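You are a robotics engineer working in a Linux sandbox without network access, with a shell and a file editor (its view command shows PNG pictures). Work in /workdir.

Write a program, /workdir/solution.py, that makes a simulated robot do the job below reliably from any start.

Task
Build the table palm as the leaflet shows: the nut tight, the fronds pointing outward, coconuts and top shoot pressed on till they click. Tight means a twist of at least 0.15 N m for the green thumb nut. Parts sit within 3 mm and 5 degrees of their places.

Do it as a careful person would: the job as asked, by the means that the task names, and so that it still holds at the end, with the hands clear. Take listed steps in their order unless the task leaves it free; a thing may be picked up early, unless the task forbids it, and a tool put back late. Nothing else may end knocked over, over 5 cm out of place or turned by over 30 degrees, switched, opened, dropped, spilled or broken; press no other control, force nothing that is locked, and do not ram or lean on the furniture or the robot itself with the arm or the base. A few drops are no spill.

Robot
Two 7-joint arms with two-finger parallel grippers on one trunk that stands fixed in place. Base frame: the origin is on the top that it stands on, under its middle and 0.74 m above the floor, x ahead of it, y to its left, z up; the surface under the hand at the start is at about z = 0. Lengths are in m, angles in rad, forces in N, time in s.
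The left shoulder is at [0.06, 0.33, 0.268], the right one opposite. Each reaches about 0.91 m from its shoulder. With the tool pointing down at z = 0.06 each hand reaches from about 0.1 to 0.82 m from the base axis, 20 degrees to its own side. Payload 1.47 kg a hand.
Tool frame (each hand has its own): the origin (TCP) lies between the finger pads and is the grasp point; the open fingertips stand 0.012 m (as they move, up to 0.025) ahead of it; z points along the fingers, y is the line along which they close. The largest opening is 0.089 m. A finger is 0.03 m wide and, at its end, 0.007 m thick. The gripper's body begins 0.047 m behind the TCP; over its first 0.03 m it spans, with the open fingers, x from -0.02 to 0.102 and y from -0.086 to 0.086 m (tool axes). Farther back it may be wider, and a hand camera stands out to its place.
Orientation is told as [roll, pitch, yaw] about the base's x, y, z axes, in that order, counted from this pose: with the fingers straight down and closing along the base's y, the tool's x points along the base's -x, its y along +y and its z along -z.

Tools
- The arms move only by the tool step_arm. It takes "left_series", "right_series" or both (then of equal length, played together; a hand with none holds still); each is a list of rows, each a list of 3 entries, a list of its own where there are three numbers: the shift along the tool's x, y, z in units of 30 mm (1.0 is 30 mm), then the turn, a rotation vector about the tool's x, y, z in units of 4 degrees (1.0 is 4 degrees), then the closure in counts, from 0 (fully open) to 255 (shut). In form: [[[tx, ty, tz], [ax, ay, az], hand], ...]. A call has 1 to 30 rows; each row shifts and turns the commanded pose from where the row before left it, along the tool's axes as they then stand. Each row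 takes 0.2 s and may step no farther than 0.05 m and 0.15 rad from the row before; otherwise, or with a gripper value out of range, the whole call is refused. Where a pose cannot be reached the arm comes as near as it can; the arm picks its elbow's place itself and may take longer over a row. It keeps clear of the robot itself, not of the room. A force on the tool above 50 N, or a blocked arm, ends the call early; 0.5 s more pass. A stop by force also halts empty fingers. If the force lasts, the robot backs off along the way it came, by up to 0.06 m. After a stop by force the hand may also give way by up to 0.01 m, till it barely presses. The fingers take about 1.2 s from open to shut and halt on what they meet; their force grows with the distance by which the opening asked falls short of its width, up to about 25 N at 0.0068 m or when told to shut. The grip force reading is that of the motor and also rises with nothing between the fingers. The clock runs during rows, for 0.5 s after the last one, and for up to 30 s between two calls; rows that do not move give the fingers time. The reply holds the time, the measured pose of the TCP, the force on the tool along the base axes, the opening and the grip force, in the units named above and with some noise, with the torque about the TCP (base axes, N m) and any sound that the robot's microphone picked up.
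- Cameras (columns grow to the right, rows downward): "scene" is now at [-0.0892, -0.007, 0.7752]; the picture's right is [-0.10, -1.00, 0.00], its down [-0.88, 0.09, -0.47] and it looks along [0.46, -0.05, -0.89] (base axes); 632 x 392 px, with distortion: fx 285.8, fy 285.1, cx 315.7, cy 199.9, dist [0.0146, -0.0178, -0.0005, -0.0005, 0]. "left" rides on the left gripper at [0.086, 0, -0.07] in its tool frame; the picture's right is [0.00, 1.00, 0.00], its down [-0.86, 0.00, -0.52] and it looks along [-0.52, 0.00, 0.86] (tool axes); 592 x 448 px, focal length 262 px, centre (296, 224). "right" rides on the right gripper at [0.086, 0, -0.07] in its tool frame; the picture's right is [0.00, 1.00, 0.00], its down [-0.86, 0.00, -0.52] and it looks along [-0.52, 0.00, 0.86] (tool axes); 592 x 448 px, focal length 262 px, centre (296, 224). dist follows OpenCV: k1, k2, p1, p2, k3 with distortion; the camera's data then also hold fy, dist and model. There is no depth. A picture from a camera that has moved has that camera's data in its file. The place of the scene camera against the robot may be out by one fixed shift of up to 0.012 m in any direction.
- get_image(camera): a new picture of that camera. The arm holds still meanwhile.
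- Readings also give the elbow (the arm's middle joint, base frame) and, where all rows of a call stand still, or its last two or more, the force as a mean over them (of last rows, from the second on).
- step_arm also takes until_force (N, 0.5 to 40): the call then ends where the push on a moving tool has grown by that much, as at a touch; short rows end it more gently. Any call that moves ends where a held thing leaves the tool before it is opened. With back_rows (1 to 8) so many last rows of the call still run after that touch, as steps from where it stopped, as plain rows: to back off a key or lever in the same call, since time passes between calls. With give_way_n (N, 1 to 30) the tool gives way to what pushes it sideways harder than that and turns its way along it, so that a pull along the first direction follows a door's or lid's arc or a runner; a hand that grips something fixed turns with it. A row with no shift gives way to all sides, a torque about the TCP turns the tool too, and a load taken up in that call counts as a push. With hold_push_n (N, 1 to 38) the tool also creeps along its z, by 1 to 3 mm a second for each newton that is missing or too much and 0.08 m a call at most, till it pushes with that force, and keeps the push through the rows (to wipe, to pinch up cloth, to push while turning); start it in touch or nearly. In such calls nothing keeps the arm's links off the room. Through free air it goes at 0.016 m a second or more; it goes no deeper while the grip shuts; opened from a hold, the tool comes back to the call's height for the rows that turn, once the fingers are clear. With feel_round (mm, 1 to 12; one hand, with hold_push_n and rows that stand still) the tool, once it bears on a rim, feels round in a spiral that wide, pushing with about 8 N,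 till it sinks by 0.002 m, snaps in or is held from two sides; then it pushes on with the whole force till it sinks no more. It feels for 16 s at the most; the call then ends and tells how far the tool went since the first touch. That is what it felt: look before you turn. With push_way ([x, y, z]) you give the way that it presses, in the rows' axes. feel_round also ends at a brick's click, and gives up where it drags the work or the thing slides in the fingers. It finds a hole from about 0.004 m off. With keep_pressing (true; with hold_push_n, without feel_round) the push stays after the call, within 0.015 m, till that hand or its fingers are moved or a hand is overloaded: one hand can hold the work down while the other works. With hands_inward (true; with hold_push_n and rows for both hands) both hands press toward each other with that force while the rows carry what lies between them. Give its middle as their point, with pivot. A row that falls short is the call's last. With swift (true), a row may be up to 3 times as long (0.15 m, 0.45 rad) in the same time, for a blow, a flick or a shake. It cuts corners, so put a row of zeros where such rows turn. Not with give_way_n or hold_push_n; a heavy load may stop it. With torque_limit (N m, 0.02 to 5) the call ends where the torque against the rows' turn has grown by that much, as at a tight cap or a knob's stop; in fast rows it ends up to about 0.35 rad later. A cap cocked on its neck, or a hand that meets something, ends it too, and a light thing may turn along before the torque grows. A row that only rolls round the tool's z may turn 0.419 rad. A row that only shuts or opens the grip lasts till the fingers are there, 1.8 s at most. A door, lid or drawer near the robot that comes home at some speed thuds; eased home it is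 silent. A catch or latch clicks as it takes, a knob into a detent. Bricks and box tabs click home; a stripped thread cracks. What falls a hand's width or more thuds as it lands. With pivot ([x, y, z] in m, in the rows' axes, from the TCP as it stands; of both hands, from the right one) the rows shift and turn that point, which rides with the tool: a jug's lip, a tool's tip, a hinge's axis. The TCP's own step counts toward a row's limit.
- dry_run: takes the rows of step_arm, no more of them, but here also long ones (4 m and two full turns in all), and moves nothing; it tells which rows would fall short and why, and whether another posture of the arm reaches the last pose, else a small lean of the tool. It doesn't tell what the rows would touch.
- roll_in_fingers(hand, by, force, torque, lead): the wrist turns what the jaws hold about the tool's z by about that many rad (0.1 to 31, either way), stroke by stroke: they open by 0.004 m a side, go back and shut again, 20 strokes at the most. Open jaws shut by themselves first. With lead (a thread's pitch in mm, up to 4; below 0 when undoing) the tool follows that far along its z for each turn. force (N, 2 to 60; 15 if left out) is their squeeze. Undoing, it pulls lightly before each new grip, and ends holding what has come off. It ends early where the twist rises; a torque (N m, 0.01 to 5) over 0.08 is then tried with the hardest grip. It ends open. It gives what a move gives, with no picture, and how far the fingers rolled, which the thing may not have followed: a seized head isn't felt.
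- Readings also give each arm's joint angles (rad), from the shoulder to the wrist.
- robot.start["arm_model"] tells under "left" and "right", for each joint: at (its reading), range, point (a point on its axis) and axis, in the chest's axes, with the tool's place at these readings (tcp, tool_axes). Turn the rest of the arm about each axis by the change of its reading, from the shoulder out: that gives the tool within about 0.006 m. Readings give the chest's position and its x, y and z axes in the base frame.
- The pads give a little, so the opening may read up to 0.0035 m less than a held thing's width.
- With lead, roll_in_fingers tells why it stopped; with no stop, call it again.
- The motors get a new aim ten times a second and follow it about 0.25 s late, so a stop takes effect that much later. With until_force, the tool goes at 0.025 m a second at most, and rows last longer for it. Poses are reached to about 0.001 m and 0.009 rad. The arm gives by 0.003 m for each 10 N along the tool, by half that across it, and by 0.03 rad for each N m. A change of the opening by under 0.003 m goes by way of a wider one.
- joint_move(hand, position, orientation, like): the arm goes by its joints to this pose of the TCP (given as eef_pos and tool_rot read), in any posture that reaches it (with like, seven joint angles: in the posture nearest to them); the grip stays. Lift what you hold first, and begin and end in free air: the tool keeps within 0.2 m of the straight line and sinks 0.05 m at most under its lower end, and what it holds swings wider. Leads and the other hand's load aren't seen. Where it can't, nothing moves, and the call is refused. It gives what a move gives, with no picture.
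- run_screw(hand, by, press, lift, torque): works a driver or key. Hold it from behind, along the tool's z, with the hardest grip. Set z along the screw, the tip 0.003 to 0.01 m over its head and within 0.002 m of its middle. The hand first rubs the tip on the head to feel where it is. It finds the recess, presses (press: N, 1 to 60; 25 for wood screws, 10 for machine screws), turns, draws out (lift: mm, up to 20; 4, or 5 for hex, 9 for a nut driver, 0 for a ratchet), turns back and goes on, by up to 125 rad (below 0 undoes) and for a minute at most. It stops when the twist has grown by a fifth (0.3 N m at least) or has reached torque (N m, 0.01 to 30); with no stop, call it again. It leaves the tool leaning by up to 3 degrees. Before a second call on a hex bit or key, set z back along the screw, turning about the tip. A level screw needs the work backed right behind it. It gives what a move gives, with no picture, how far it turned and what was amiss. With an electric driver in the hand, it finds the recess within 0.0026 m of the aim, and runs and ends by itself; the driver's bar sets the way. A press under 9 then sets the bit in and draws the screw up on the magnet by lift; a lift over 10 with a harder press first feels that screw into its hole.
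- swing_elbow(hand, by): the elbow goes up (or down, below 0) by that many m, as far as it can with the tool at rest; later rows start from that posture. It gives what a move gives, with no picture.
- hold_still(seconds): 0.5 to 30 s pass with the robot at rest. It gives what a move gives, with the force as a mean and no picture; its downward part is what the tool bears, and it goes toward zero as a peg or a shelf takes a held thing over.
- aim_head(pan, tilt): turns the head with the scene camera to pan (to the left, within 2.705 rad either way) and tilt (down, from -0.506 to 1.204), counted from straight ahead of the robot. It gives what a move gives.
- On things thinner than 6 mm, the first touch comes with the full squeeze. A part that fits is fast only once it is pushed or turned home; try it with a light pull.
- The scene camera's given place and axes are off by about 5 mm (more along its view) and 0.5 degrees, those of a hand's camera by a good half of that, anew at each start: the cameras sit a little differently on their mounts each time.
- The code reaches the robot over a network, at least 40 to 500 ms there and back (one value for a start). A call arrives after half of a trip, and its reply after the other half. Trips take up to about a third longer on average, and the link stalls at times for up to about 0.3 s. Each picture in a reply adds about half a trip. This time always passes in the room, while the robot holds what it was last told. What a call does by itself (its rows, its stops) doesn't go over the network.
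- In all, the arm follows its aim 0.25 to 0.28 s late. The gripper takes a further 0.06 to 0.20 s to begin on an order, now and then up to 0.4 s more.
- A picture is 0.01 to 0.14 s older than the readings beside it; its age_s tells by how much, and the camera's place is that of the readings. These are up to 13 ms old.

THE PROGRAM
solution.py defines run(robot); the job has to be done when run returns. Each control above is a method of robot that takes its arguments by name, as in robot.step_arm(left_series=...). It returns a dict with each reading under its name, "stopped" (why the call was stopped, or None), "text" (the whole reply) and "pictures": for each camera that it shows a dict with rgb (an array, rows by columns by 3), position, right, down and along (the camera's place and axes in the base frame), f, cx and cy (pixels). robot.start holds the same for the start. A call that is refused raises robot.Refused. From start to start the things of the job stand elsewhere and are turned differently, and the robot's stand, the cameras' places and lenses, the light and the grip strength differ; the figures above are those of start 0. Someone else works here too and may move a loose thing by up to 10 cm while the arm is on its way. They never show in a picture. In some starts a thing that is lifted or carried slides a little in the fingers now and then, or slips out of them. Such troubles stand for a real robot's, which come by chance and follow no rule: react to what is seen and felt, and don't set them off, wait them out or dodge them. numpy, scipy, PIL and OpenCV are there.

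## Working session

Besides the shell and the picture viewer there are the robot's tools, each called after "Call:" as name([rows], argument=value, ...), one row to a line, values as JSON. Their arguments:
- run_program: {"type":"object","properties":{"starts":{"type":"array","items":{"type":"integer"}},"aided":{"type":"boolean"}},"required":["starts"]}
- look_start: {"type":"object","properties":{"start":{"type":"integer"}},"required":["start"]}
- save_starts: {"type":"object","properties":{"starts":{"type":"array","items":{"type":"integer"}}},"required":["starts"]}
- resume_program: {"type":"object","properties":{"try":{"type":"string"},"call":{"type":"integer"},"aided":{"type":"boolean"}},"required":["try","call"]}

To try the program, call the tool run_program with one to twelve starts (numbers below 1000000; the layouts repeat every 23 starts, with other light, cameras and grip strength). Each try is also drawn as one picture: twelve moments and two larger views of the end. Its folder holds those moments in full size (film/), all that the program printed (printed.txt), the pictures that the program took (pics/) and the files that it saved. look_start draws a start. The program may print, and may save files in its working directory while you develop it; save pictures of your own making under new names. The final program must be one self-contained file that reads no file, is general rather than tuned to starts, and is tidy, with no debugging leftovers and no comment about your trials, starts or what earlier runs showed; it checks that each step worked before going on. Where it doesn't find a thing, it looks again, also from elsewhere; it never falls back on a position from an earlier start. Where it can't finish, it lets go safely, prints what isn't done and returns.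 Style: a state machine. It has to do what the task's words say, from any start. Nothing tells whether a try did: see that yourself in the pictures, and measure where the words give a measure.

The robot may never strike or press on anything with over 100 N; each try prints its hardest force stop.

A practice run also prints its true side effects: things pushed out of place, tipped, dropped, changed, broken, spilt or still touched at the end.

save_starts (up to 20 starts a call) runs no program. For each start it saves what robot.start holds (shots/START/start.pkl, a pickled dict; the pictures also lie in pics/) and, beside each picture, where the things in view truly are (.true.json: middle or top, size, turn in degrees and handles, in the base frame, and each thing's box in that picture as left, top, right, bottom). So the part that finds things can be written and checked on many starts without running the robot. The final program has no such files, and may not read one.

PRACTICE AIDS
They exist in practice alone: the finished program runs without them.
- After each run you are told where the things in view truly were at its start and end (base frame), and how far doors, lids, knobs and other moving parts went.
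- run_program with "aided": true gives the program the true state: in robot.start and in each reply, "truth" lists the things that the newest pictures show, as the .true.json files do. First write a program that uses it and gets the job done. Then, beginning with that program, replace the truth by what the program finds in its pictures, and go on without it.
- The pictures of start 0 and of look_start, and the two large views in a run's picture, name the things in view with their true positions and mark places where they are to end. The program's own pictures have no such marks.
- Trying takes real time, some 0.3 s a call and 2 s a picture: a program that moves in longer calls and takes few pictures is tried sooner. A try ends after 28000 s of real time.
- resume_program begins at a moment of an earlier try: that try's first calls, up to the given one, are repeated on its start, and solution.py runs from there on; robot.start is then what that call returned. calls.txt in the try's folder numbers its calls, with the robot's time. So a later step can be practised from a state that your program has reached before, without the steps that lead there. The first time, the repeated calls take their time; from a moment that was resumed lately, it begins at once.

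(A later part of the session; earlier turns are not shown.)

View /workdir/v/m0.png

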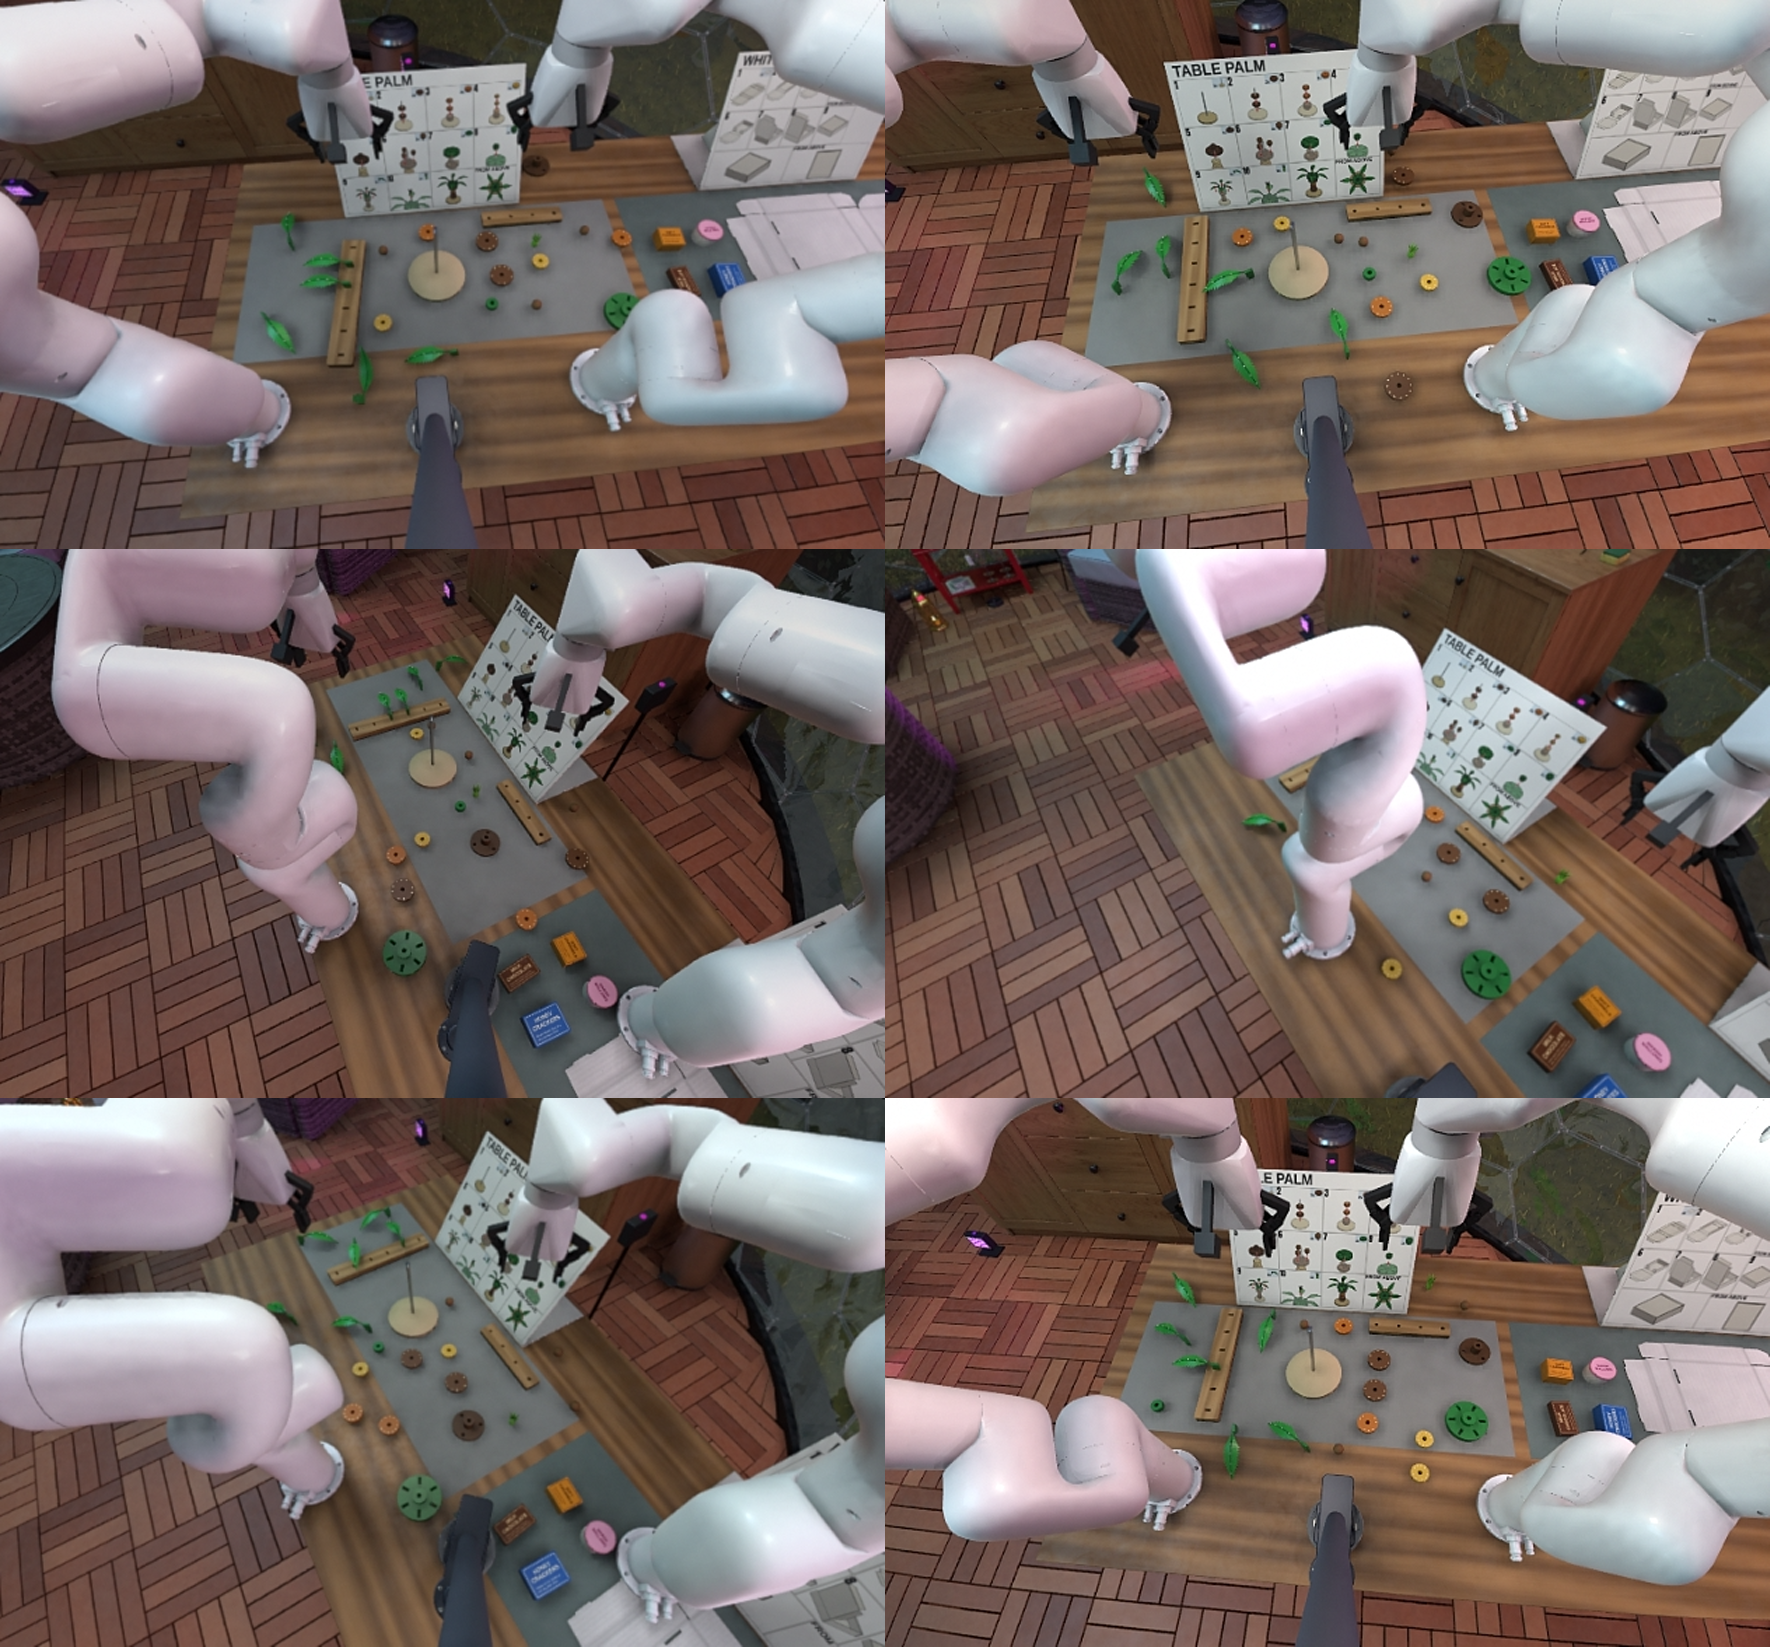

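View /workdir/v/m1.png

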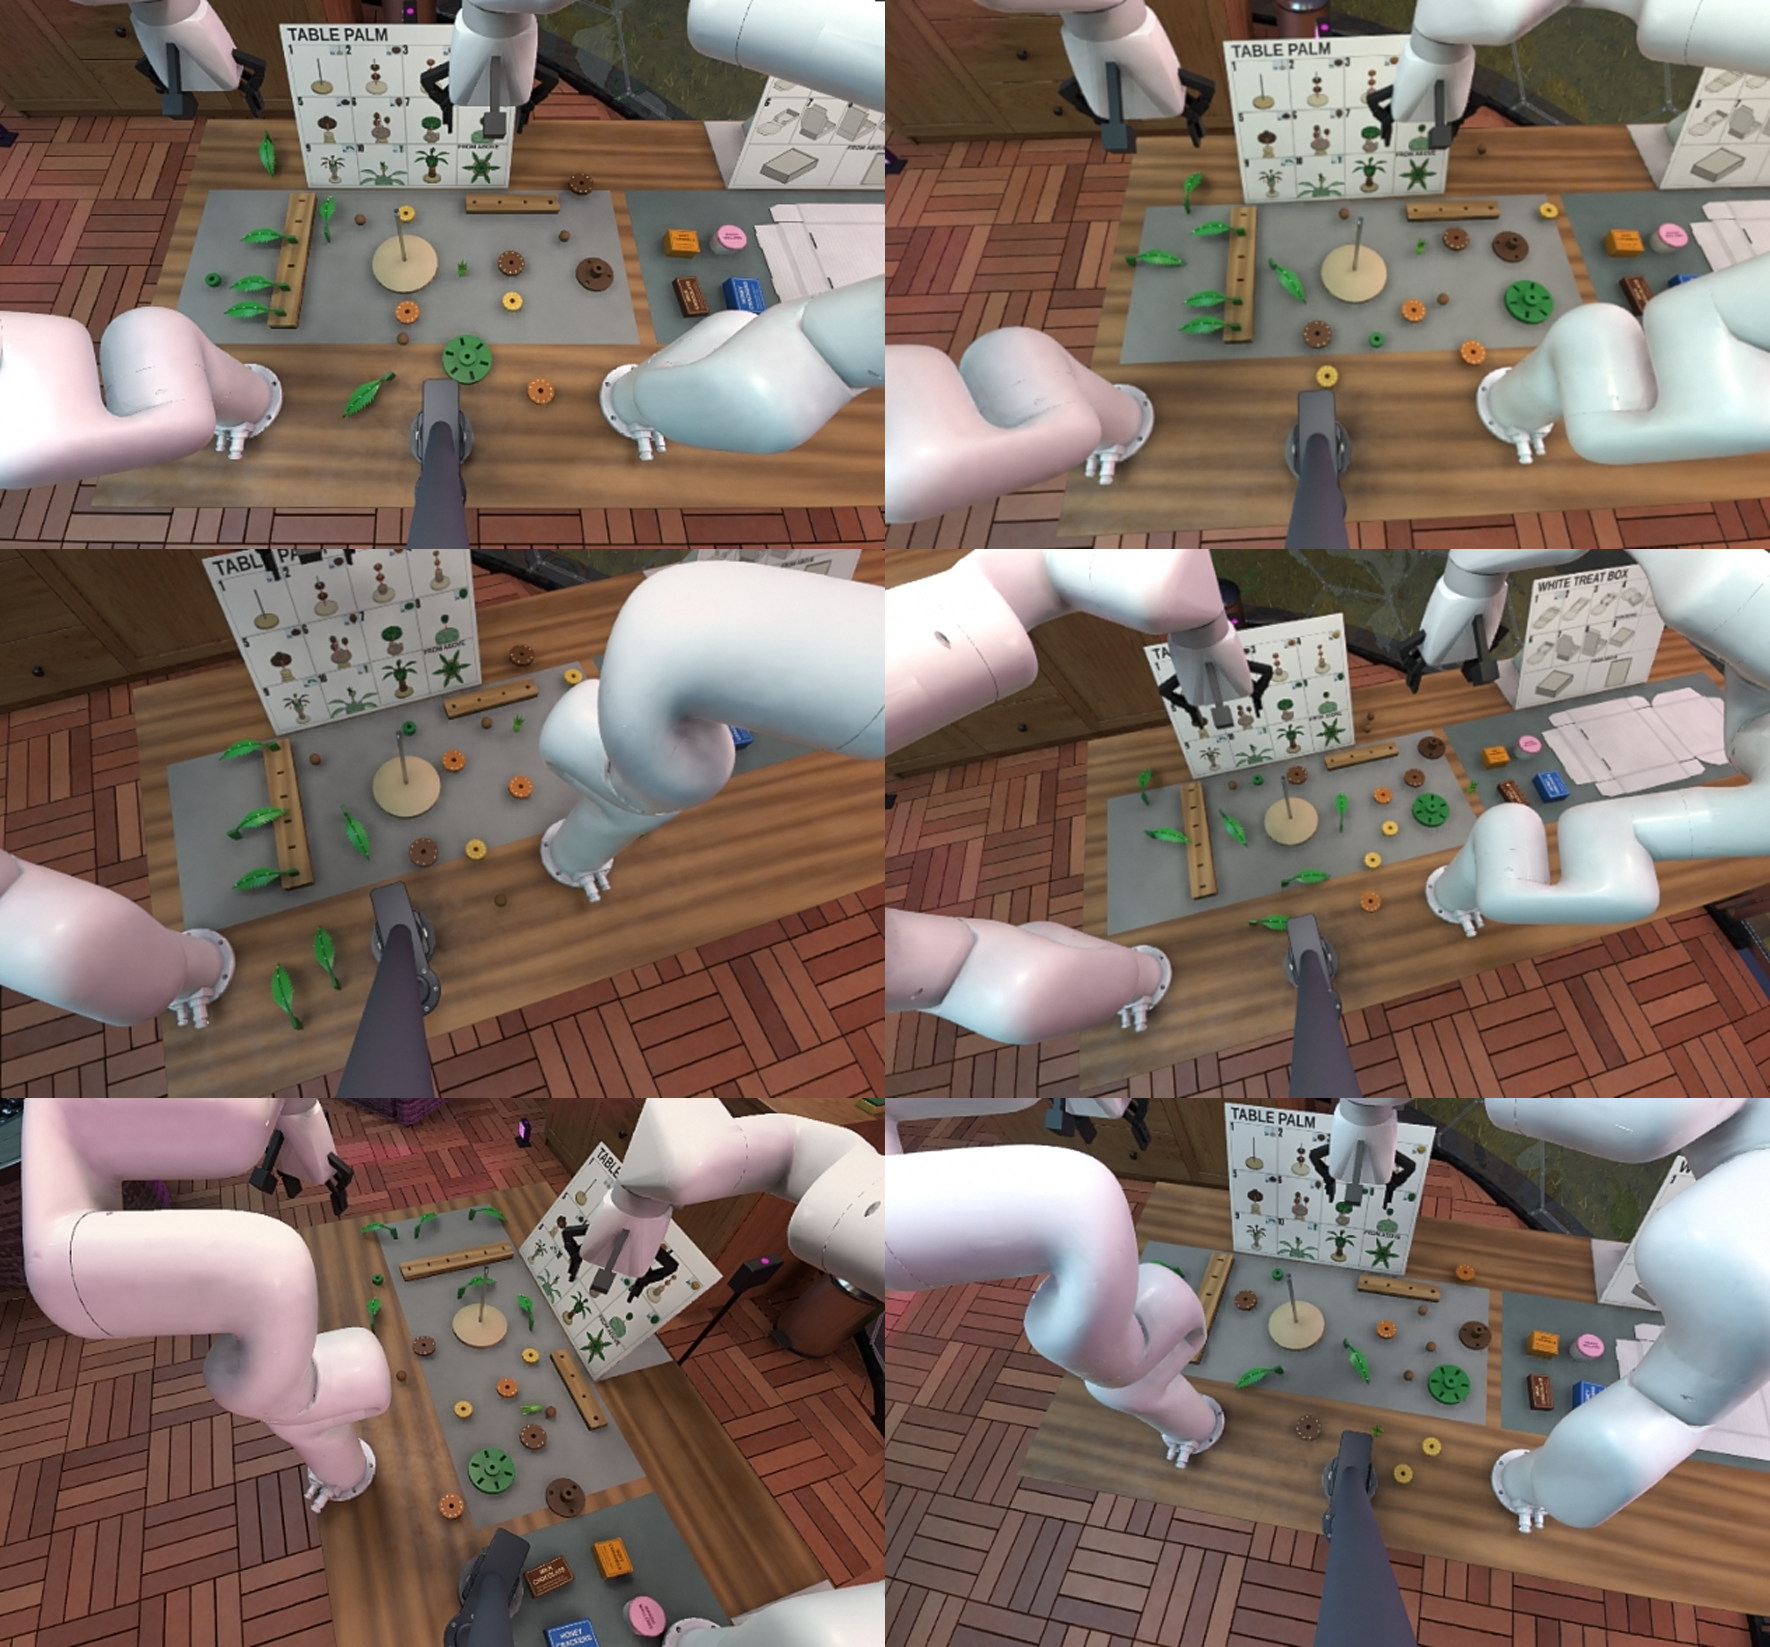

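```bash
cd /workdir; python3 -c "
import cv2, numpy as np
ims=[cv2.imread('shots/%d/pics/000_scene.png'%i) for i in range(12,23)]
ims.append(ims[0]*0)
for k,i in enumerate(ims): cv2.putText(i,str(k+12),(10,30),0,1,(0,255,255),2)
cv2.imwrite('v/m2.png',np.vstack([np.hstack(ims[0:3]),np.hstack(ims[3:6]),np.hstack(ims[6:9]),np.hstack(ims[9:12])]))
"
python3 - <<'E'
import json, numpy as np, pickle
for i in range(23):
    n={}
    for c in ['scene','left','right']:
        for t in json.load(open('/workdir/shots/%d/pics/000_%s.true.json'%(i,c)))['things']:
            n[(t['name'],tuple(t['centre']))]=t
    far=[]
    for k,t in sorted(n.items()):
        c=np.array(t['centre'][:2]); d=min(np.linalg.norm(c-[.06,.33]),np.linalg.norm(c-[.06,-.33]))
        if d>0.66 or d<0.2 or c[0]<0.1: far.append((t['name'][:8],t['centre'][:2],round(float(d),2)))
    tl=[(t['tilt'],t['centre'][2]) for t in n.values() if t['name']=='palm frond' and t['tilt']!=11]
    ot=[(t['name'],t['tilt'],t['centre'][2],t['size']) for t in n.values() if t['name']!='palm frond' and (t['tilt']!=0 or not any(w in t['name'] for w in ['ring','coco','crown']))]
    print(i,len(n),far,tl,ot)
E
```

```text
0 16 [('palm cro', [0.195, -0.416], 0.16), ('palm fro', [0.213, 0.299], 0.16), ('small co', [0.226, -0.232], 0.19)] [(157, 0.022), (2, 0.029), (2, 0.029)] []
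1 16 [('large tr', [0.064, -0.143], 0.19)] [(1, 0.024)] []
2 16 [('large tr', [0.149, 0.196], 0.16), ('medium t', [0.221, 0.241], 0.18), ('palm cro', [0.03, 0.144], 0.19), ('palm fro', [0.803, 0.419], 0.75), ('palm fro', [0.896, 0.324], 0.84)] [(2, 0.029), (2, 0.029)] []
3 16 [('coconut ', [0.134, 0.471], 0.16), ('palm fro', [0.086, 0.609], 0.28), ('small tr', [0.115, 0.189], 0.15)] [(67, 0.009)] []
4 16 [('medium t', [0.192, 0.211], 0.18), ('medium t', [0.201, 0.296], 0.15), ('palm cro', [0.066, 0.107], 0.22), ('palm fro', [0.676, 0.585], 0.67), ('palm fro', [0.746, 0.379], 0.69), ('palm fro', [0.799, 0.461], 0.75)] [(1, 0.024), (2, 0.029)] []
5 16 [('palm cro', [0.23, -0.26], 0.18), ('palm fro', [0.126, 0.214], 0.13), ('small tr', [0.112, -0.159], 0.18)] [(2, 0.029)] []
6 16 [('medium t', [0.076, -0.167], 0.16), ('palm fro', [0.068, 0.122], 0.21), ('palm fro', [0.21, 0.333], 0.15)] [(2, 0.029), (2, 0.029), (2, 0.029)] []
7 16 [('medium t', [0.151, -0.275], 0.11), ('palm cro', [0.247, -0.4], 0.2)] [(2, 0.029), (2, 0.029), (2, 0.029)] []
8 16 [('medium t', [0.205, -0.279], 0.15), ('palm fro', [-0.023, 0.193], 0.16), ('palm fro', [0.016, 0.121], 0.21), ('palm fro', [0.164, 0.192], 0.17), ('small co', [0.017, -0.171], 0.16), ('small tr', [0.114, -0.161], 0.18)] [(2, 0.029), (1, 0.024), (2, 0.029)] []
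9 16 [('medium t', [0.089, -0.149], 0.18), ('palm fro', [0.093, 0.05], 0.28), ('small tr', [0.175, -0.182], 0.19), ('small tr', [0.24, -0.245], 0.2)] [(1, 0.024)] []
10 16 [('medium t', [0.09, 0.114], 0.22), ('palm fro', [0.735, 0.525], 0.7), ('palm fro', [0.837, 0.387], 0.78)] [] [('small coconut', 57, 0.009, [0.021, 0.02, 0.028])]
11 16 [('large tr', [0.091, 0.096], 0.24), ('palm fro', [0.177, 0.223], 0.16), ('small tr', [0.034, -0.098], 0.23), ('small tr', [0.096, -0.148], 0.19)] [] [('green thumb nut', 0, 0.01, [0.025, 0.025, 0.02])]
12 16 [('palm cro', [0.172, -0.415], 0.14), ('palm fro', [0.083, 0.126], 0.21), ('palm fro', [0.209, 0.251], 0.17), ('small co', [0.195, -0.272], 0.15), ('small tr', [0.138, -0.156], 0.19)] [(2, 0.029), (2, 0.029), (2, 0.029)] []
13 16 [('medium t', [0.123, 0.251], 0.1), ('palm fro', [0.057, 0.6], 0.27), ('small co', [0.129, 0.148], 0.19)] [(1, 0.024)] [('green thumb nut', 0, 0.01, [0.025, 0.025, 0.02]), ('top shoot', 0, 0.022, [0.021, 0.019, 0.045])]
14 16 [('medium t', [0.213, 0.301], 0.16), ('palm cro', [0.093, -0.2], 0.13)] [(32, 0.014), (2, 0.029)] []
15 16 [('large tr', [0.199, 0.343], 0.14), ('palm fro', [0.073, 0.623], 0.29), ('palm fro', [0.119, 0.486], 0.17), ('palm fro', [0.606, 0.77], 0.7), ('small co', [0.193, 0.243], 0.16)] [(1, 0.024), (2, 0.029)] []
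16 16 [('palm cro', [0.236, -0.355], 0.18)] [(1, 0.024), (2, 0.029), (2, 0.029), (2, 0.029)] []
17 16 [('large tr', [0.142, -0.153], 0.2), ('palm cro', [0.193, -0.272], 0.15), ('palm fro', [0.051, 0.186], 0.14), ('palm fro', [0.21, 0.283], 0.16)] [(2, 0.029)] []
18 16 [('palm cro', [0.181, -0.359], 0.12), ('palm fro', [0.105, 0.211], 0.13), ('small co', [0.087, -0.102], 0.23)] [(2, 0.029), (2, 0.029)] []
19 16 [('medium t', [0.188, 0.345], 0.13), ('palm cro', [0.089, 0.15], 0.18), ('palm fro', [0.024, 0.649], 0.32), ('palm fro', [0.552, 0.771], 0.66), ('small tr', [0.213, 0.222], 0.19)] [] []
20 16 [('medium t', [0.096, -0.223], 0.11), ('palm cro', [0.176, -0.43], 0.15), ('small co', [0.123, -0.141], 0.2)] [(2, 0.029), (2, 0.029)] []
21 16 [('large tr', [0.092, 0.013], 0.32), ('medium t', [0.168, 0.294], 0.11), ('palm cro', [0.111, -0.141], 0.2), ('palm fro', [0.217, 0.439], 0.19), ('small co', [0.09, 0.148], 0.18)] [(2, 0.029), (2, 0.029)] []
22 16 [('large tr', [0.166, -0.259], 0.13), ('palm cro', [0.168, -0.393], 0.13), ('palm fro', [0.061, 0.155], 0.18)] [(2, 0.029), (2, 0.029), (157, 0.022), (2, 0.029)] []
```

View /workdir/v/m2.png

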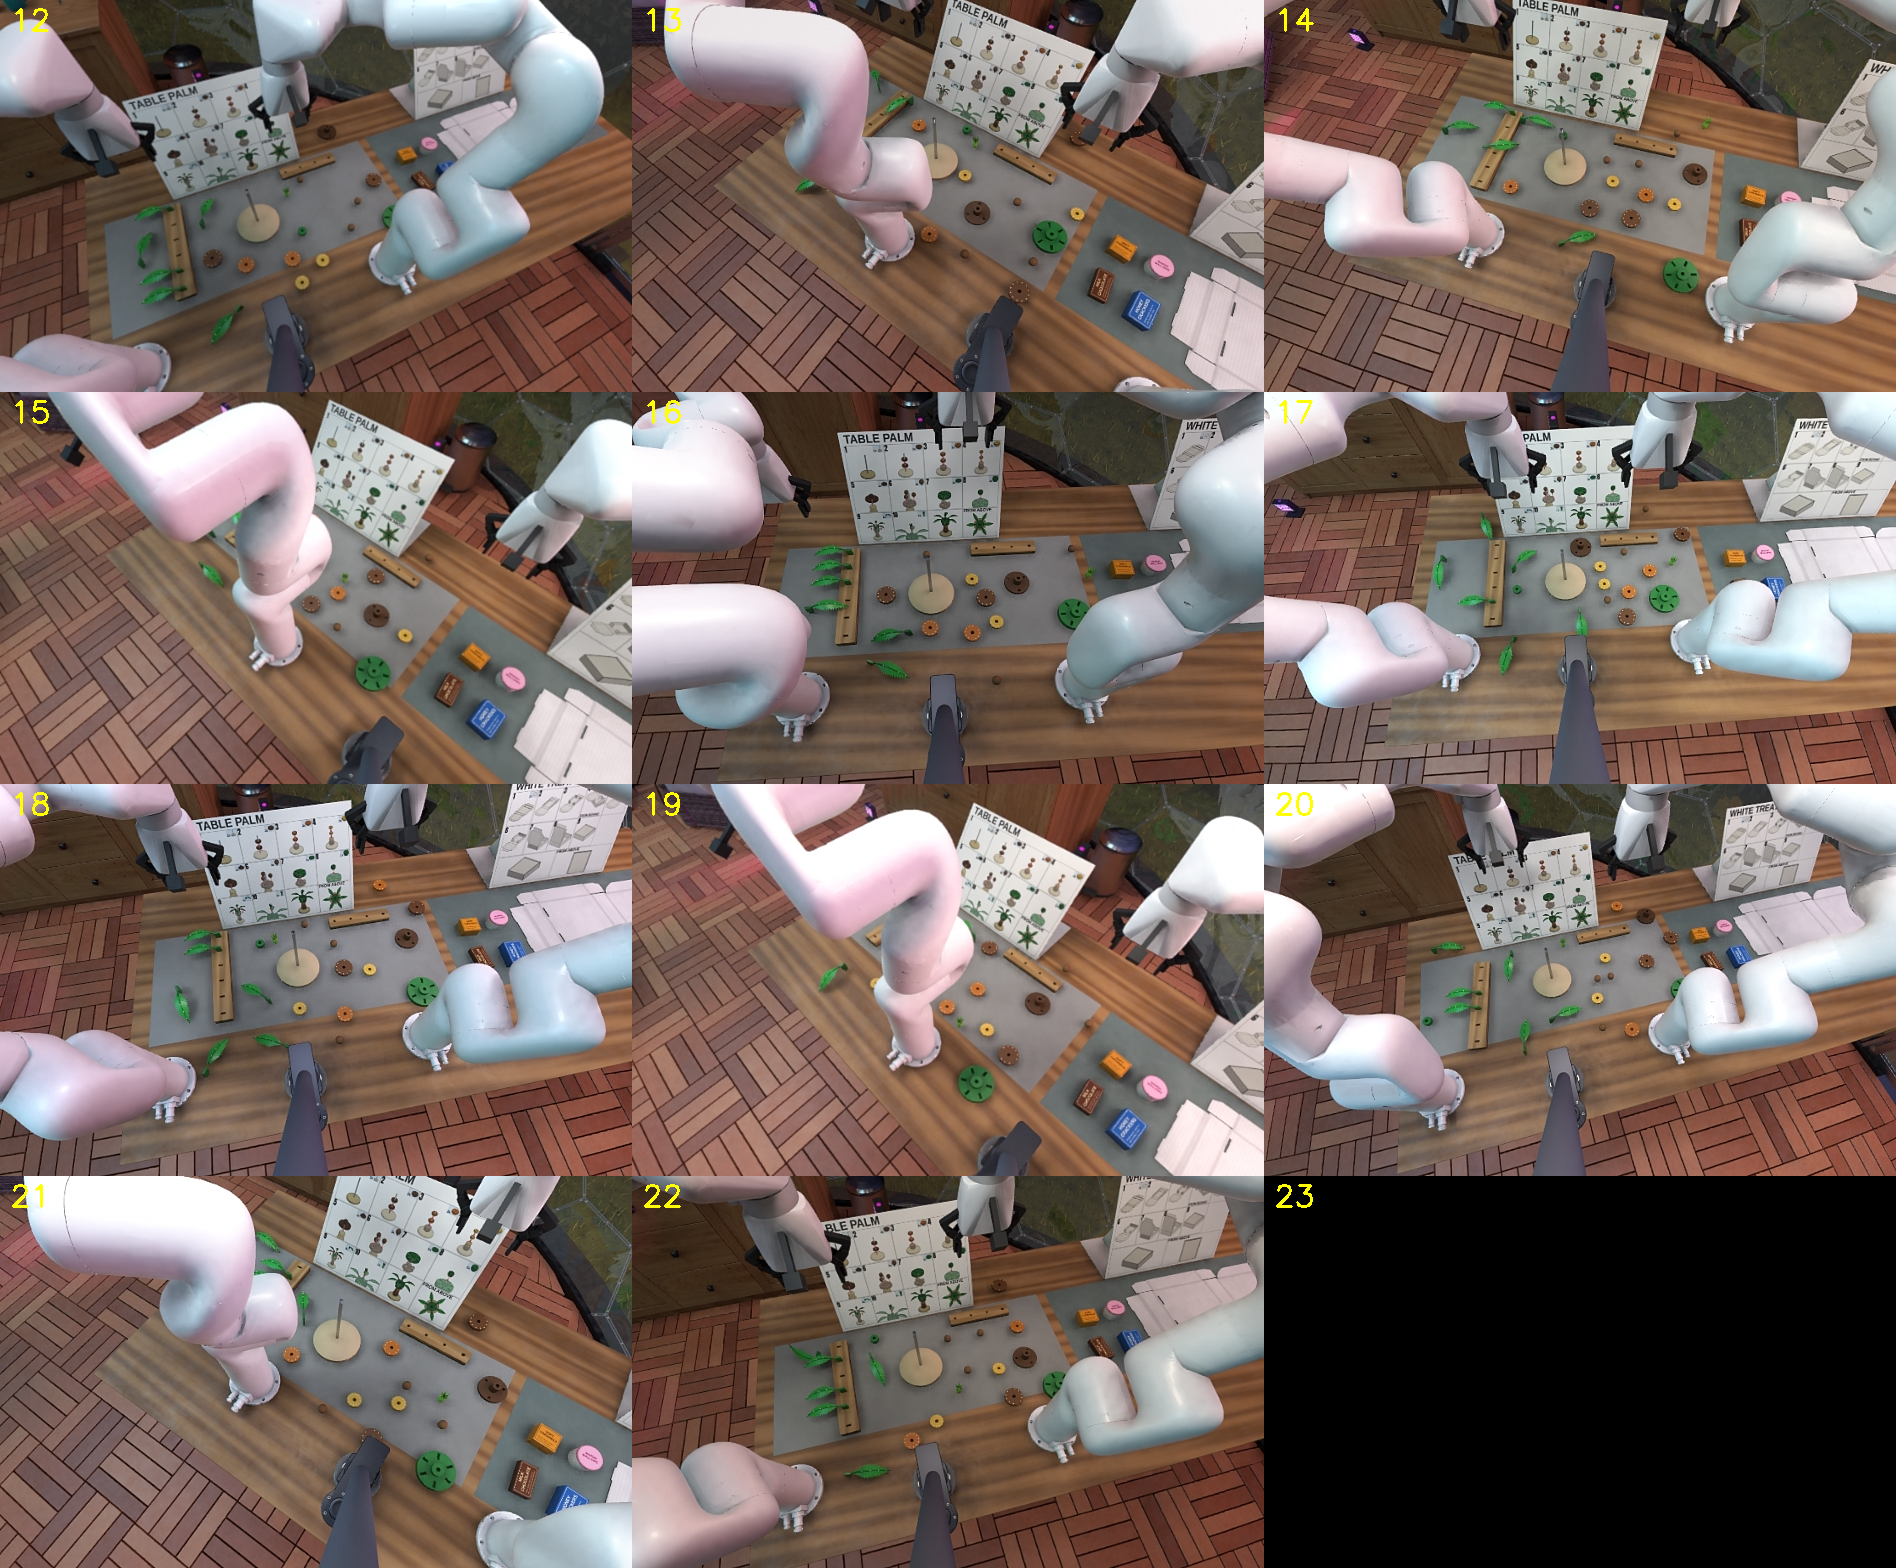

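```bash
cd /workdir; mkdir -p dev; cat > dev/base.py <<'E'
import numpy as np, cv2, time, json, pickle, os
from scipy.spatial.transform import Rotation as Rot
R0=np.diag([-1.,1.,-1.])
def rpy2R(r): return Rot.from_euler('xyz',r).as_matrix()@R0
def R2rpy(R): return Rot.from_matrix(R@R0).as_euler('xyz')
def tool(yaw,tilt=0.): 
    return Rot.from_euler('z',yaw).as_matrix()@Rot.from_euler('y',tilt).as_matrix()@R0
class X:
    def __init__(s,robot):
        s.r=robot; s.last=robot.start; s.grip={'left':0,'right':0}; s.n=0
    def pose(s,h): return np.array(s.last[h+'_eef_pos']),rpy2R(s.last[h+'_tool_rot'])
    def rows(s,h,p,R,step=0.04,ang=0.13):
        p0,Ra=s.pose(h); R=Ra if R is None else R; p=np.array(p,float)
        rv=Rot.from_matrix(Ra.T@R).as_rotvec()
        n=int(max(1,np.ceil(np.linalg.norm(p-p0)/step),np.ceil(np.linalg.norm(rv)/ang)))
        out=[];Rc=Ra
        for i in range(n):
            out.append([(Rc.T@(p-p0)/n/0.03).tolist(),(np.degrees(rv)/n/4).tolist(),s.grip[h]])
            Rc=Rc@Rot.from_rotvec(rv/n).as_matrix()
        return out
    def call(s,name,**k):
        t=time.time(); r=getattr(s.r,name)(**k)
        if 'left_eef_pos' in r: s.last=r
        print('#',name,{a:b for a,b in k.items() if 'series' not in a},'real %.1f'%(time.time()-t),'t',r.get('time'),'stopped',r.get('stopped'),'pics',list(r.get('pictures',{})))
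        return r
    def move(s,h,p,R=None,step=0.04,ang=0.13,**k):
        rows=s.rows(h,p,R,step,ang)
        for i in range(0,len(rows),30):
            r=s.call('step_arm',**{h+'_series':rows[i:i+30]},**k)
            if r['stopped']: break
        s.show(h); return r
    def show(s,h):
        r=s.last; print('  ',h,r[h+'_eef_pos'],r[h+'_tool_rot'],'F',r[h+'_ft_force'],'M',r[h+'_moment'],'gap',r[h+'_finger_gap'],r[h+'_gripper_force'], extra(r))
    def hand(s,h,c):
        s.grip[h]=c; r=s.call('step_arm',**{h+'_series':[[[0,0,0],[0,0,0],c]]}); s.show(h); return r
    def pic(s,c,name=None):
        r=s.call('get_image',camera=c); p=dict(r['pictures'][c]); s.n+=1
        p['truth']=r.get('truth'); p['read']={k:v for k,v in s.last.items() if k not in('pictures','truth')}
        name=name or 'p%03d'%s.n
        pickle.dump(p,open(name+'.pkl','wb')); cv2.imwrite(name+'.png',p['rgb'][:,:,::-1].copy())
        return p
def extra(r):
    return [l for l in r['text'].split('\n') if not l.startswith(('time','left_','right_','chest','head'))]
E
cat > dev/e1.py <<'E'
def run(robot):
    x=X(robot)
    print(os.getcwd(), [a for a in dir(robot) if not a.startswith('_')])
    print(robot.start.get('truth'))
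    r=x.move('left',[0.40,0.2,0.2],tool(0)); print(r['text']); print(r.keys())
    p=x.pic('left'); print(x.last['text'], x.last.keys()); print(p['truth'])
    r=x.call('dry_run',left_series=x.rows('left',[0.95,0.3,0.1],tool(0))); print(r)
    # rack fronds
    x.move('left',[0.335,0.2,0.08],tool(0)); print(x.pic('left','rack1')['truth'])
    x.move('left',[0.40,0.18,0.06],tool(0)); print(x.pic('left','rack2')['truth'])
    x.move('left',[0.40,0.2,0.2],tool(0))
    x.move('left',[0.39,0.09,0.2],tool(0))
    x.move('left',[0.39,0.09,0.06],tool(0)); print(x.pic('left','coco')['truth'])
    x.move('left',[0.39,0.09,0.22],tool(0))
    x.move('left',[0.34,0.0,0.22],tool(0)); print(x.pic('left','rod')['truth'])
    x.move('left',[0.44,0.0,0.24],tool(0,-0.3)); print(x.pic('left','leaflet')['truth'])
    x.move('left',[0.4,0.25,0.25],tool(0))
    x.move('right',[0.42,-0.27,0.2],tool(0))
    x.move('right',[0.41,-0.27,0.07],tool(0)); print(x.pic('right','shoot')['truth'])
    x.move('right',[0.26,-0.15,0.15],tool(0))
    x.move('right',[0.25,-0.15,0.05],tool(0)); print(x.pic('right','nut')['truth'])
    x.move('right',[0.26,-0.15,0.15],tool(0))
    x.move('right',[0.26,-0.42,0.15],tool(0)); print(x.pic('right','crown')['truth'])
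    x.move('right',[0.6,-0.33,0.15],tool(0))
    x.move('right',[0.62,-0.33,0.07],tool(0)); print(x.pic('right','collar')['truth'])
    x.pic('scene')
E
cat dev/base.py dev/e1.py > solution.py
```

```text
(no output)
```

Call:
run_program(starts=[0], aided=true)

```text
start 0: the program ran to its end; ended at 33 s after 30 calls; force stops 0; side effects: none; picture: runs/004_start0/film.png
truly, at the start (base frame, m): large trunk ring middle [0.396, -0.153, 0.008], turned -84.0 degrees; large trunk ring middle [0.305, -0.171, 0.008], turned -85.0 degrees; medium trunk ring middle [0.375, -0.461, 0.008], turned 152.0 degrees; medium trunk ring middle [0.432, -0.02, 0.008], turned -125.0 degrees; small trunk ring middle [0.217, 0.089, 0.008], turned -163.0 degrees; small trunk ring middle [0.332, -0.263, 0.008], turned -101.0 degrees; coconut collar middle [0.621, -0.314, 0.015], turned 69.0 degrees; palm crown middle [0.195, -0.416, 0.013], turned 34.0 degrees; palm frond middle [0.112, 0.132, 0.022], turned -1.0 degrees; palm frond middle [0.213, 0.299, 0.016], turned -142.0 degrees; palm frond middle [0.136, -0.002, 0.016], turned 93.0 degrees; palm frond middle [0.309, 0.207, 0.029], turned 85.0 degrees; palm frond middle [0.359, 0.203, 0.029], turned 85.0 degrees; palm frond middle [0.473, 0.296, 0.016], turned 8.0 degrees; small coconut middle [0.39, 0.084, 0.014], turned 152.0 degrees; small coconut middle [0.226, -0.232, 0.014], turned 74.0 degrees
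truly, at the end (base frame, m): large trunk ring middle [0.396, -0.153, 0.008], turned -84.0 degrees; large trunk ring middle [0.305, -0.171, 0.008], turned -85.0 degrees; medium trunk ring middle [0.375, -0.461, 0.008], turned 152.0 degrees; medium trunk ring middle [0.432, -0.02, 0.008], turned -125.0 degrees; small trunk ring middle [0.217, 0.089, 0.008], turned -163.0 degrees; small trunk ring middle [0.332, -0.263, 0.008], turned -101.0 degrees; coconut collar middle [0.621, -0.314, 0.015], turned 69.0 degrees; palm crown middle [0.195, -0.416, 0.013], turned 34.0 degrees; palm frond middle [0.112, 0.132, 0.022], turned -1.0 degrees; palm frond middle [0.213, 0.299, 0.016], turned -142.0 degrees; palm frond middle [0.136, -0.002, 0.016], turned 93.0 degrees; palm frond middle [0.309, 0.207, 0.029], turned 85.0 degrees; palm frond middle [0.359, 0.203, 0.029], turned 85.0 degrees; palm frond middle [0.473, 0.296, 0.016], turned 8.0 degrees; small coconut middle [0.39, 0.084, 0.014], turned 152.0 degrees; small coconut middle [0.226, -0.232, 0.014], turned 74.0 degrees
ut the tool's z of: [6.109, -0.524]"]
# get_image {'camera': 'right'} real 1.2 t None stopped None pics ['right']
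[{'name': 'large trunk ring', 'centre': [0.396, -0.153, 0.008], 'size': [0.05, 0.048, 0.016], 'yaw': -84.0, 'tilt': 0, 'foot_top_z': [0.0, 0.016]}, {'name': 'large trunk ring', 'centre': [0.305, -0.171, 0.008], 'size': [0.05, 0.048, 0.016], 'yaw': -85.0, 'tilt': 0, 'foot_top_z': [0.0, 0.016]}, {'name': 'medium trunk ring', 'centre': [0.375, -0.461, 0.008], 'size': [0.042, 0.04, 0.016], 'yaw': 152.0, 'tilt': 0, 'foot_top_z': [0.0, 0.016]}, {'name': 'medium trunk ring', 'centre': [0.432, -0.02, 0.008], 'size': [0.042, 0.04, 0.016], 'yaw': -125.0, 'tilt': 0, 'foot_top_z': [0.0, 0.016]}, {'name': 'small trunk ring', 'centre': [0.217, 0.089, 0.008], 'size': [0.034, 0.032, 0.016], 'yaw': -163.0, 'tilt': 0, 'foot_top_z': [0.0, 0.016]}, {'name': 'small trunk ring', 'centre': [0.332, -0.263, 0.008], 'size': [0.034, 0.032, 0.016], 'yaw': -101.0, 'tilt': 0, 'foot_top_z': [0.0, 0.016]}, {'name': 'coconut collar', 'centre': [0.621, -0.314, 0.015], 'size': [0.07, 0.069, 0.03], 'yaw': 69.0, 'tilt': 0, 'foot_top_z': [0.0, 0.03]}, {'name': 'palm crown', 'centre': [0.195, -0.416, 0.013], 'size': [0.086, 0.085, 0.026], 'yaw': 34.0, 'tilt': 0, 'foot_top_z': [0.0, 0.026]}, {'name': 'palm frond', 'centre': [0.112, 0.132, 0.022], 'size': [0.11, 0.035, 0.049], 'yaw': -1.0, 'tilt': 157, 'foot_top_z': [-0.011, 0.056]}, {'name': 'palm frond', 'centre': [0.213, 0.299, 0.016], 'size': [0.11, 0.035, 0.049], 'yaw': -142.0, 'tilt': 11, 'foot_top_z': [-0.019, 0.05]}, {'name': 'palm frond', 'centre': [0.136, -0.002, 0.016], 'size': [0.11, 0.035, 0.049], 'yaw': 93.0, 'tilt': 11, 'foot_top_z': [-0.019, 0.05]}, {'name': 'palm frond', 'centre': [0.309, 0.207, 0.029], 'size': [0.11, 0.035, 0.049], 'yaw': 85.0, 'tilt': 2, 'foot_top_z': [0.003, 0.055]}, {'name': 'palm frond', 'centre': [0.359, 0.203, 0.029], 'size':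 [0.11, 0.035, 0.049], 'yaw': 85.0, 'tilt': 2, 'foot_top_z': [0.003, 0.055]}, {'name': 'palm frond', 'centre': [0.473, 0.296, 0.016], 'size': [0.11, 0.035, 0.049], 'yaw': 8.0, 'tilt': 11, 'foot_top_z': [-0.019, 0.05]}, {'name': 'small coconut', 'centre': [0.39, 0.084, 0.014], 'size': [0.021, 0.02, 0.028], 'yaw': 152.0, 'tilt': 0, 'foot_top_z': [0.0, 0.028]}, {'name': 'small coconut', 'centre': [0.226, -0.232, 0.014], 'size': [0.021, 0.02, 0.028], 'yaw': 74.0, 'tilt': 0, 'foot_top_z': [0.0, 0.028]}]
# get_image {'camera': 'scene'} real 1.5 t None stopped None pics ['scene']
```

```bash
cd /workdir; ls runs/*
```

```text
runs/002_start1:
pics

runs/004_start0:
calls.txt
coco.pkl
coco.png
collar.pkl
collar.png
crown.pkl
crown.png
film
film.png
leaflet.pkl
leaflet.png
nut.pkl
nut.png
p001.pkl
p001.png
p011.pkl
p011.png
pics
printed.txt
rack1.pkl
rack1.png
rack2.pkl
rack2.png
rod.pkl
rod.png
shoot.pkl
shoot.png
solution.py
```

```bash
cd /workdir/runs/004_start0; cut -c1-420 printed.txt | head -60; ls pics | head; head -5 calls.txt; python3 -c "
import cv2,numpy as np
n=['rack1','rack2','coco','rod','shoot','nut','crown','collar','leaflet']
ims=[cv2.imread(k+'.png') for k in n]
cv2.imwrite('/workdir/v/a.png',np.vstack([np.hstack(ims[i:i+3]) for i in (0,3,6)]))"
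```

```text
/workdir/runs/004_start0 ['Refused', 'start']
[{'name': 'large trunk ring', 'centre': [0.396, -0.153, 0.008], 'size': [0.05, 0.048, 0.016], 'yaw': -84.0, 'tilt': 0, 'foot_top_z': [0.0, 0.016]}, {'name': 'large trunk ring', 'centre': [0.305, -0.171, 0.008], 'size': [0.05, 0.048, 0.016], 'yaw': -85.0, 'tilt': 0, 'foot_top_z': [0.0, 0.016]}, {'name': 'medium trunk ring', 'centre': [0.375, -0.461, 0.008], 'size': [0.042, 0.04, 0.016], 'yaw': 152.0, 'tilt': 0, 'foot_
# step_arm {} real 0.8 t 1.2 stopped None pics []
   left [0.4005, 0.2008, 0.2019] [-0.002, -0.002, 0.0] F [-0.2, 0.2, 0.4] M [0.03, -0.01, -0.01] gap 0.0888 0.0 ["left joints allow a turn about the tool's z of: [0.349, -6.283]"]
time: 1.2
left_eef_pos: [0.4005, 0.2008, 0.2019]
left_tool_rot: [-0.002, -0.002, 0.0]
left_ft_force: [-0.2, 0.2, 0.4]
left_moment: [0.03, -0.01, -0.01]
left_finger_gap: 0.0888
left_gripper_force: 0.0
left_joint angles: [0.41, -0.328, -0.045, 2.45, -0.014, 1.018, -2.766]
left_elbow: [0.0201, 0.3485, 0.5631]
right_eef_pos: [0.3995, -0.2337, 0.3024]
right_tool_rot: [0.0, 0.0, 0.0]
right_ft_force: [-0.4, 0.1, -0.1]
right_moment: [0.0, 0.02, -0.01]
right_finger_gap: 0.0885
right_gripper_force: 0.0
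right_joint angles: [1.332, -0.679, -0.785, 2.217, -0.464, 1.456, -2.414]
right_elbow: [0.058, -0.4905, 0.5176]
left joints allow a turn about the tool's z of: [0.349, -6.283]
chest position: [0.0001, 0.0001, 0.268]
chest axes: [[1.0, 0.0, 0.0], [0.0, 1.0, 0.0], [0.0, 0.0, 1.0]]
head pan, tilt: [-0.099, 1.087]
dict_keys(['stopped', 'text', 'time', 'left_eef_pos', 'left_tool_rot', 'left_ft_force', 'left_moment', 'left_finger_gap', 'left_gripper_force', 'left_joint angles', 'left_elbow', 'right_eef_pos', 'right_tool_rot', 'right_ft_force', 'right_moment', 'right_finger_gap', 'right_gripper_force', 'right_joint angles', 'right_elbow', "left joints allow a turn about the tool's z of", 'chest position', 'chest axes', 'head pan,
# get_image {'camera': 'left'} real 1.2 t None stopped None pics ['left']
time: 1.2
left_eef_pos: [0.4005, 0.2008, 0.2019]
left_tool_rot: [-0.002, -0.002, 0.0]
left_ft_force: [-0.2, 0.2, 0.4]
left_moment: [0.03, -0.01, -0.01]
left_finger_gap: 0.0888
left_gripper_force: 0.0
left_joint angles: [0.41, -0.328, -0.045, 2.45, -0.014, 1.018, -2.766]
left_elbow: [0.0201, 0.3485, 0.5631]
right_eef_pos: [0.3995, -0.2337, 0.3024]
right_tool_rot: [0.0, 0.0, 0.0]
right_ft_force: [-0.4, 0.1, -0.1]
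right_moment: [0.0, 0.02, -0.01]
right_finger_gap: 0.0885
right_gripper_force: 0.0
right_joint angles: [1.332, -0.679, -0.785, 2.217, -0.464, 1.456, -2.414]
right_elbow: [0.058, -0.4905, 0.5176]
left joints allow a turn about the tool's z of: [0.349, -6.283]
chest position: [0.0001, 0.0001, 0.268]
chest axes: [[1.0, 0.0, 0.0], [0.0, 1.0, 0.0], [0.0, 0.0, 1.0]]
head pan, tilt: [-0.099, 1.087] dict_keys(['stopped', 'text', 'time', 'left_eef_pos', 'left_tool_rot', 'left_ft_force', 'left_moment', 'left_finger_gap', 'left_gripper_force', 'left_joint angles', 'left_elbow', 'right_eef_pos', 'right_tool_rot', 'right_ft_force', 'right_moment', 'right_finger_gap', 'right_gripper_force', 'right_joint angles', 'right_elbow', "left joints allow a turn about the tool's z of", 'chest pos
[{'name': 'large trunk ring', 'centre': [0.396, -0.153, 0.008], 'size': [0.05, 0.048, 0.016], 'yaw': -84.0, 'tilt': 0, 'foot_top_z': [0.0, 0.016]}, {'name': 'large trunk ring', 'centre': [0.305, -0.171, 0.008], 'size': [0.05, 0.048, 0.016], 'yaw': -85.0, 'tilt': 0, 'foot_top_z': [0.0, 0.016]}, {'name': 'medium trunk ring', 'centre': [0.375, -0.461, 0.008], 'size': [0.042, 0.04, 0.016], 'yaw': 152.0, 'tilt': 0, 'foot_
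# dry_run {} real 0.5 t None stopped None pics []
{'stopped': None, 'text': 'left hand would fall short: row 11, 12, 13, 14, 15 (row 11: joint 7 at its end (1 is at the shoulder); short by 0.03 m and 0.0 rad; no clear posture reaches the last pose from here)', 'left hand would fall short': 'row 11, 12, 13, 14, 15 (row 11: joint 7 at its end (1 is at the shoulder); short by 0.03 m and 0.0 rad; no clear posture reaches the last pose from here)', 'truth': [{'name': 'la
# step_arm {} real 0.9 t 3.3 stopped None pics []
   left [0.3357, 0.2013, 0.0787] [0.002, 0.002, 0.0] F [0.1, -0.7, 0.2] M [0.02, 0.02, 0.01] gap 0.0888 0.0 ["left joints allow a turn about the tool's z of: [0.349, -6.283]"]
# get_image {'camera': 'left'} real 1.1 t None stopped None pics ['left']
[{'name': 'large trunk ring', 'centre': [0.396, -0.153, 0.008], 'size': [0.05, 0.048, 0.016], 'yaw': -84.0, 'tilt': 0, 'foot_top_z': [0.0, 0.016]}, {'name': 'large trunk ring', 'centre': [0.305, -0.171, 0.008], 'size': [0.05, 0.048, 0.016], 'yaw': -85.0, 'tilt': 0, 'foot_top_z': [0.0, 0.016]}, {'name': 'medium trunk ring', 'centre': [0.375, -0.461, 0.008], 'size': [0.042, 0.04, 0.016], 'yaw': 152.0, 'tilt': 0, 'foot_
# step_arm {} real 0.8 t 4.8 stopped None pics []
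   left [0.4007, 0.1799, 0.0593] [0.0, 0.004, 0.0] F [0.2, 0.3, 0.3] M [-0.04, 0.01, -0.01] gap 0.0888 0.0 ["left joints allow a turn about the tool's z of: [0.175, -5.76]"]
# get_image {'camera': 'left'} real 1.0 t None stopped None pics ['left']
[{'name': 'large trunk ring', 'centre': [0.396, -0.153, 0.008], 'size': [0.05, 0.048, 0.016], 'yaw': -84.0, 'tilt': 0, 'foot_top_z': [0.0, 0.016]}, {'name': 'large trunk ring', 'centre': [0.305, -0.171, 0.008], 'size': [0.05, 0.048, 0.016], 'yaw': -85.0, 'tilt': 0, 'foot_top_z': [0.0, 0.016]}, {'name': 'medium trunk ring', 'centre': [0.375, -0.461, 0.008], 'size': [0.042, 0.04, 0.016], 'yaw': 152.0, 'tilt': 0, 'foot_
# step_arm {} real 1.6 t 6.7 stopped None pics []
000_left.json
000_left.png
000_right.json
000_right.png
000_scene.json
000_scene.png
002_left.json
002_left.png
005_left.json
005_left.png
1 1.2 s step_arm
2 1.4 s get_image
3 1.8 s dry_run
4 3.3 s step_arm
5 3.6 s get_image
```

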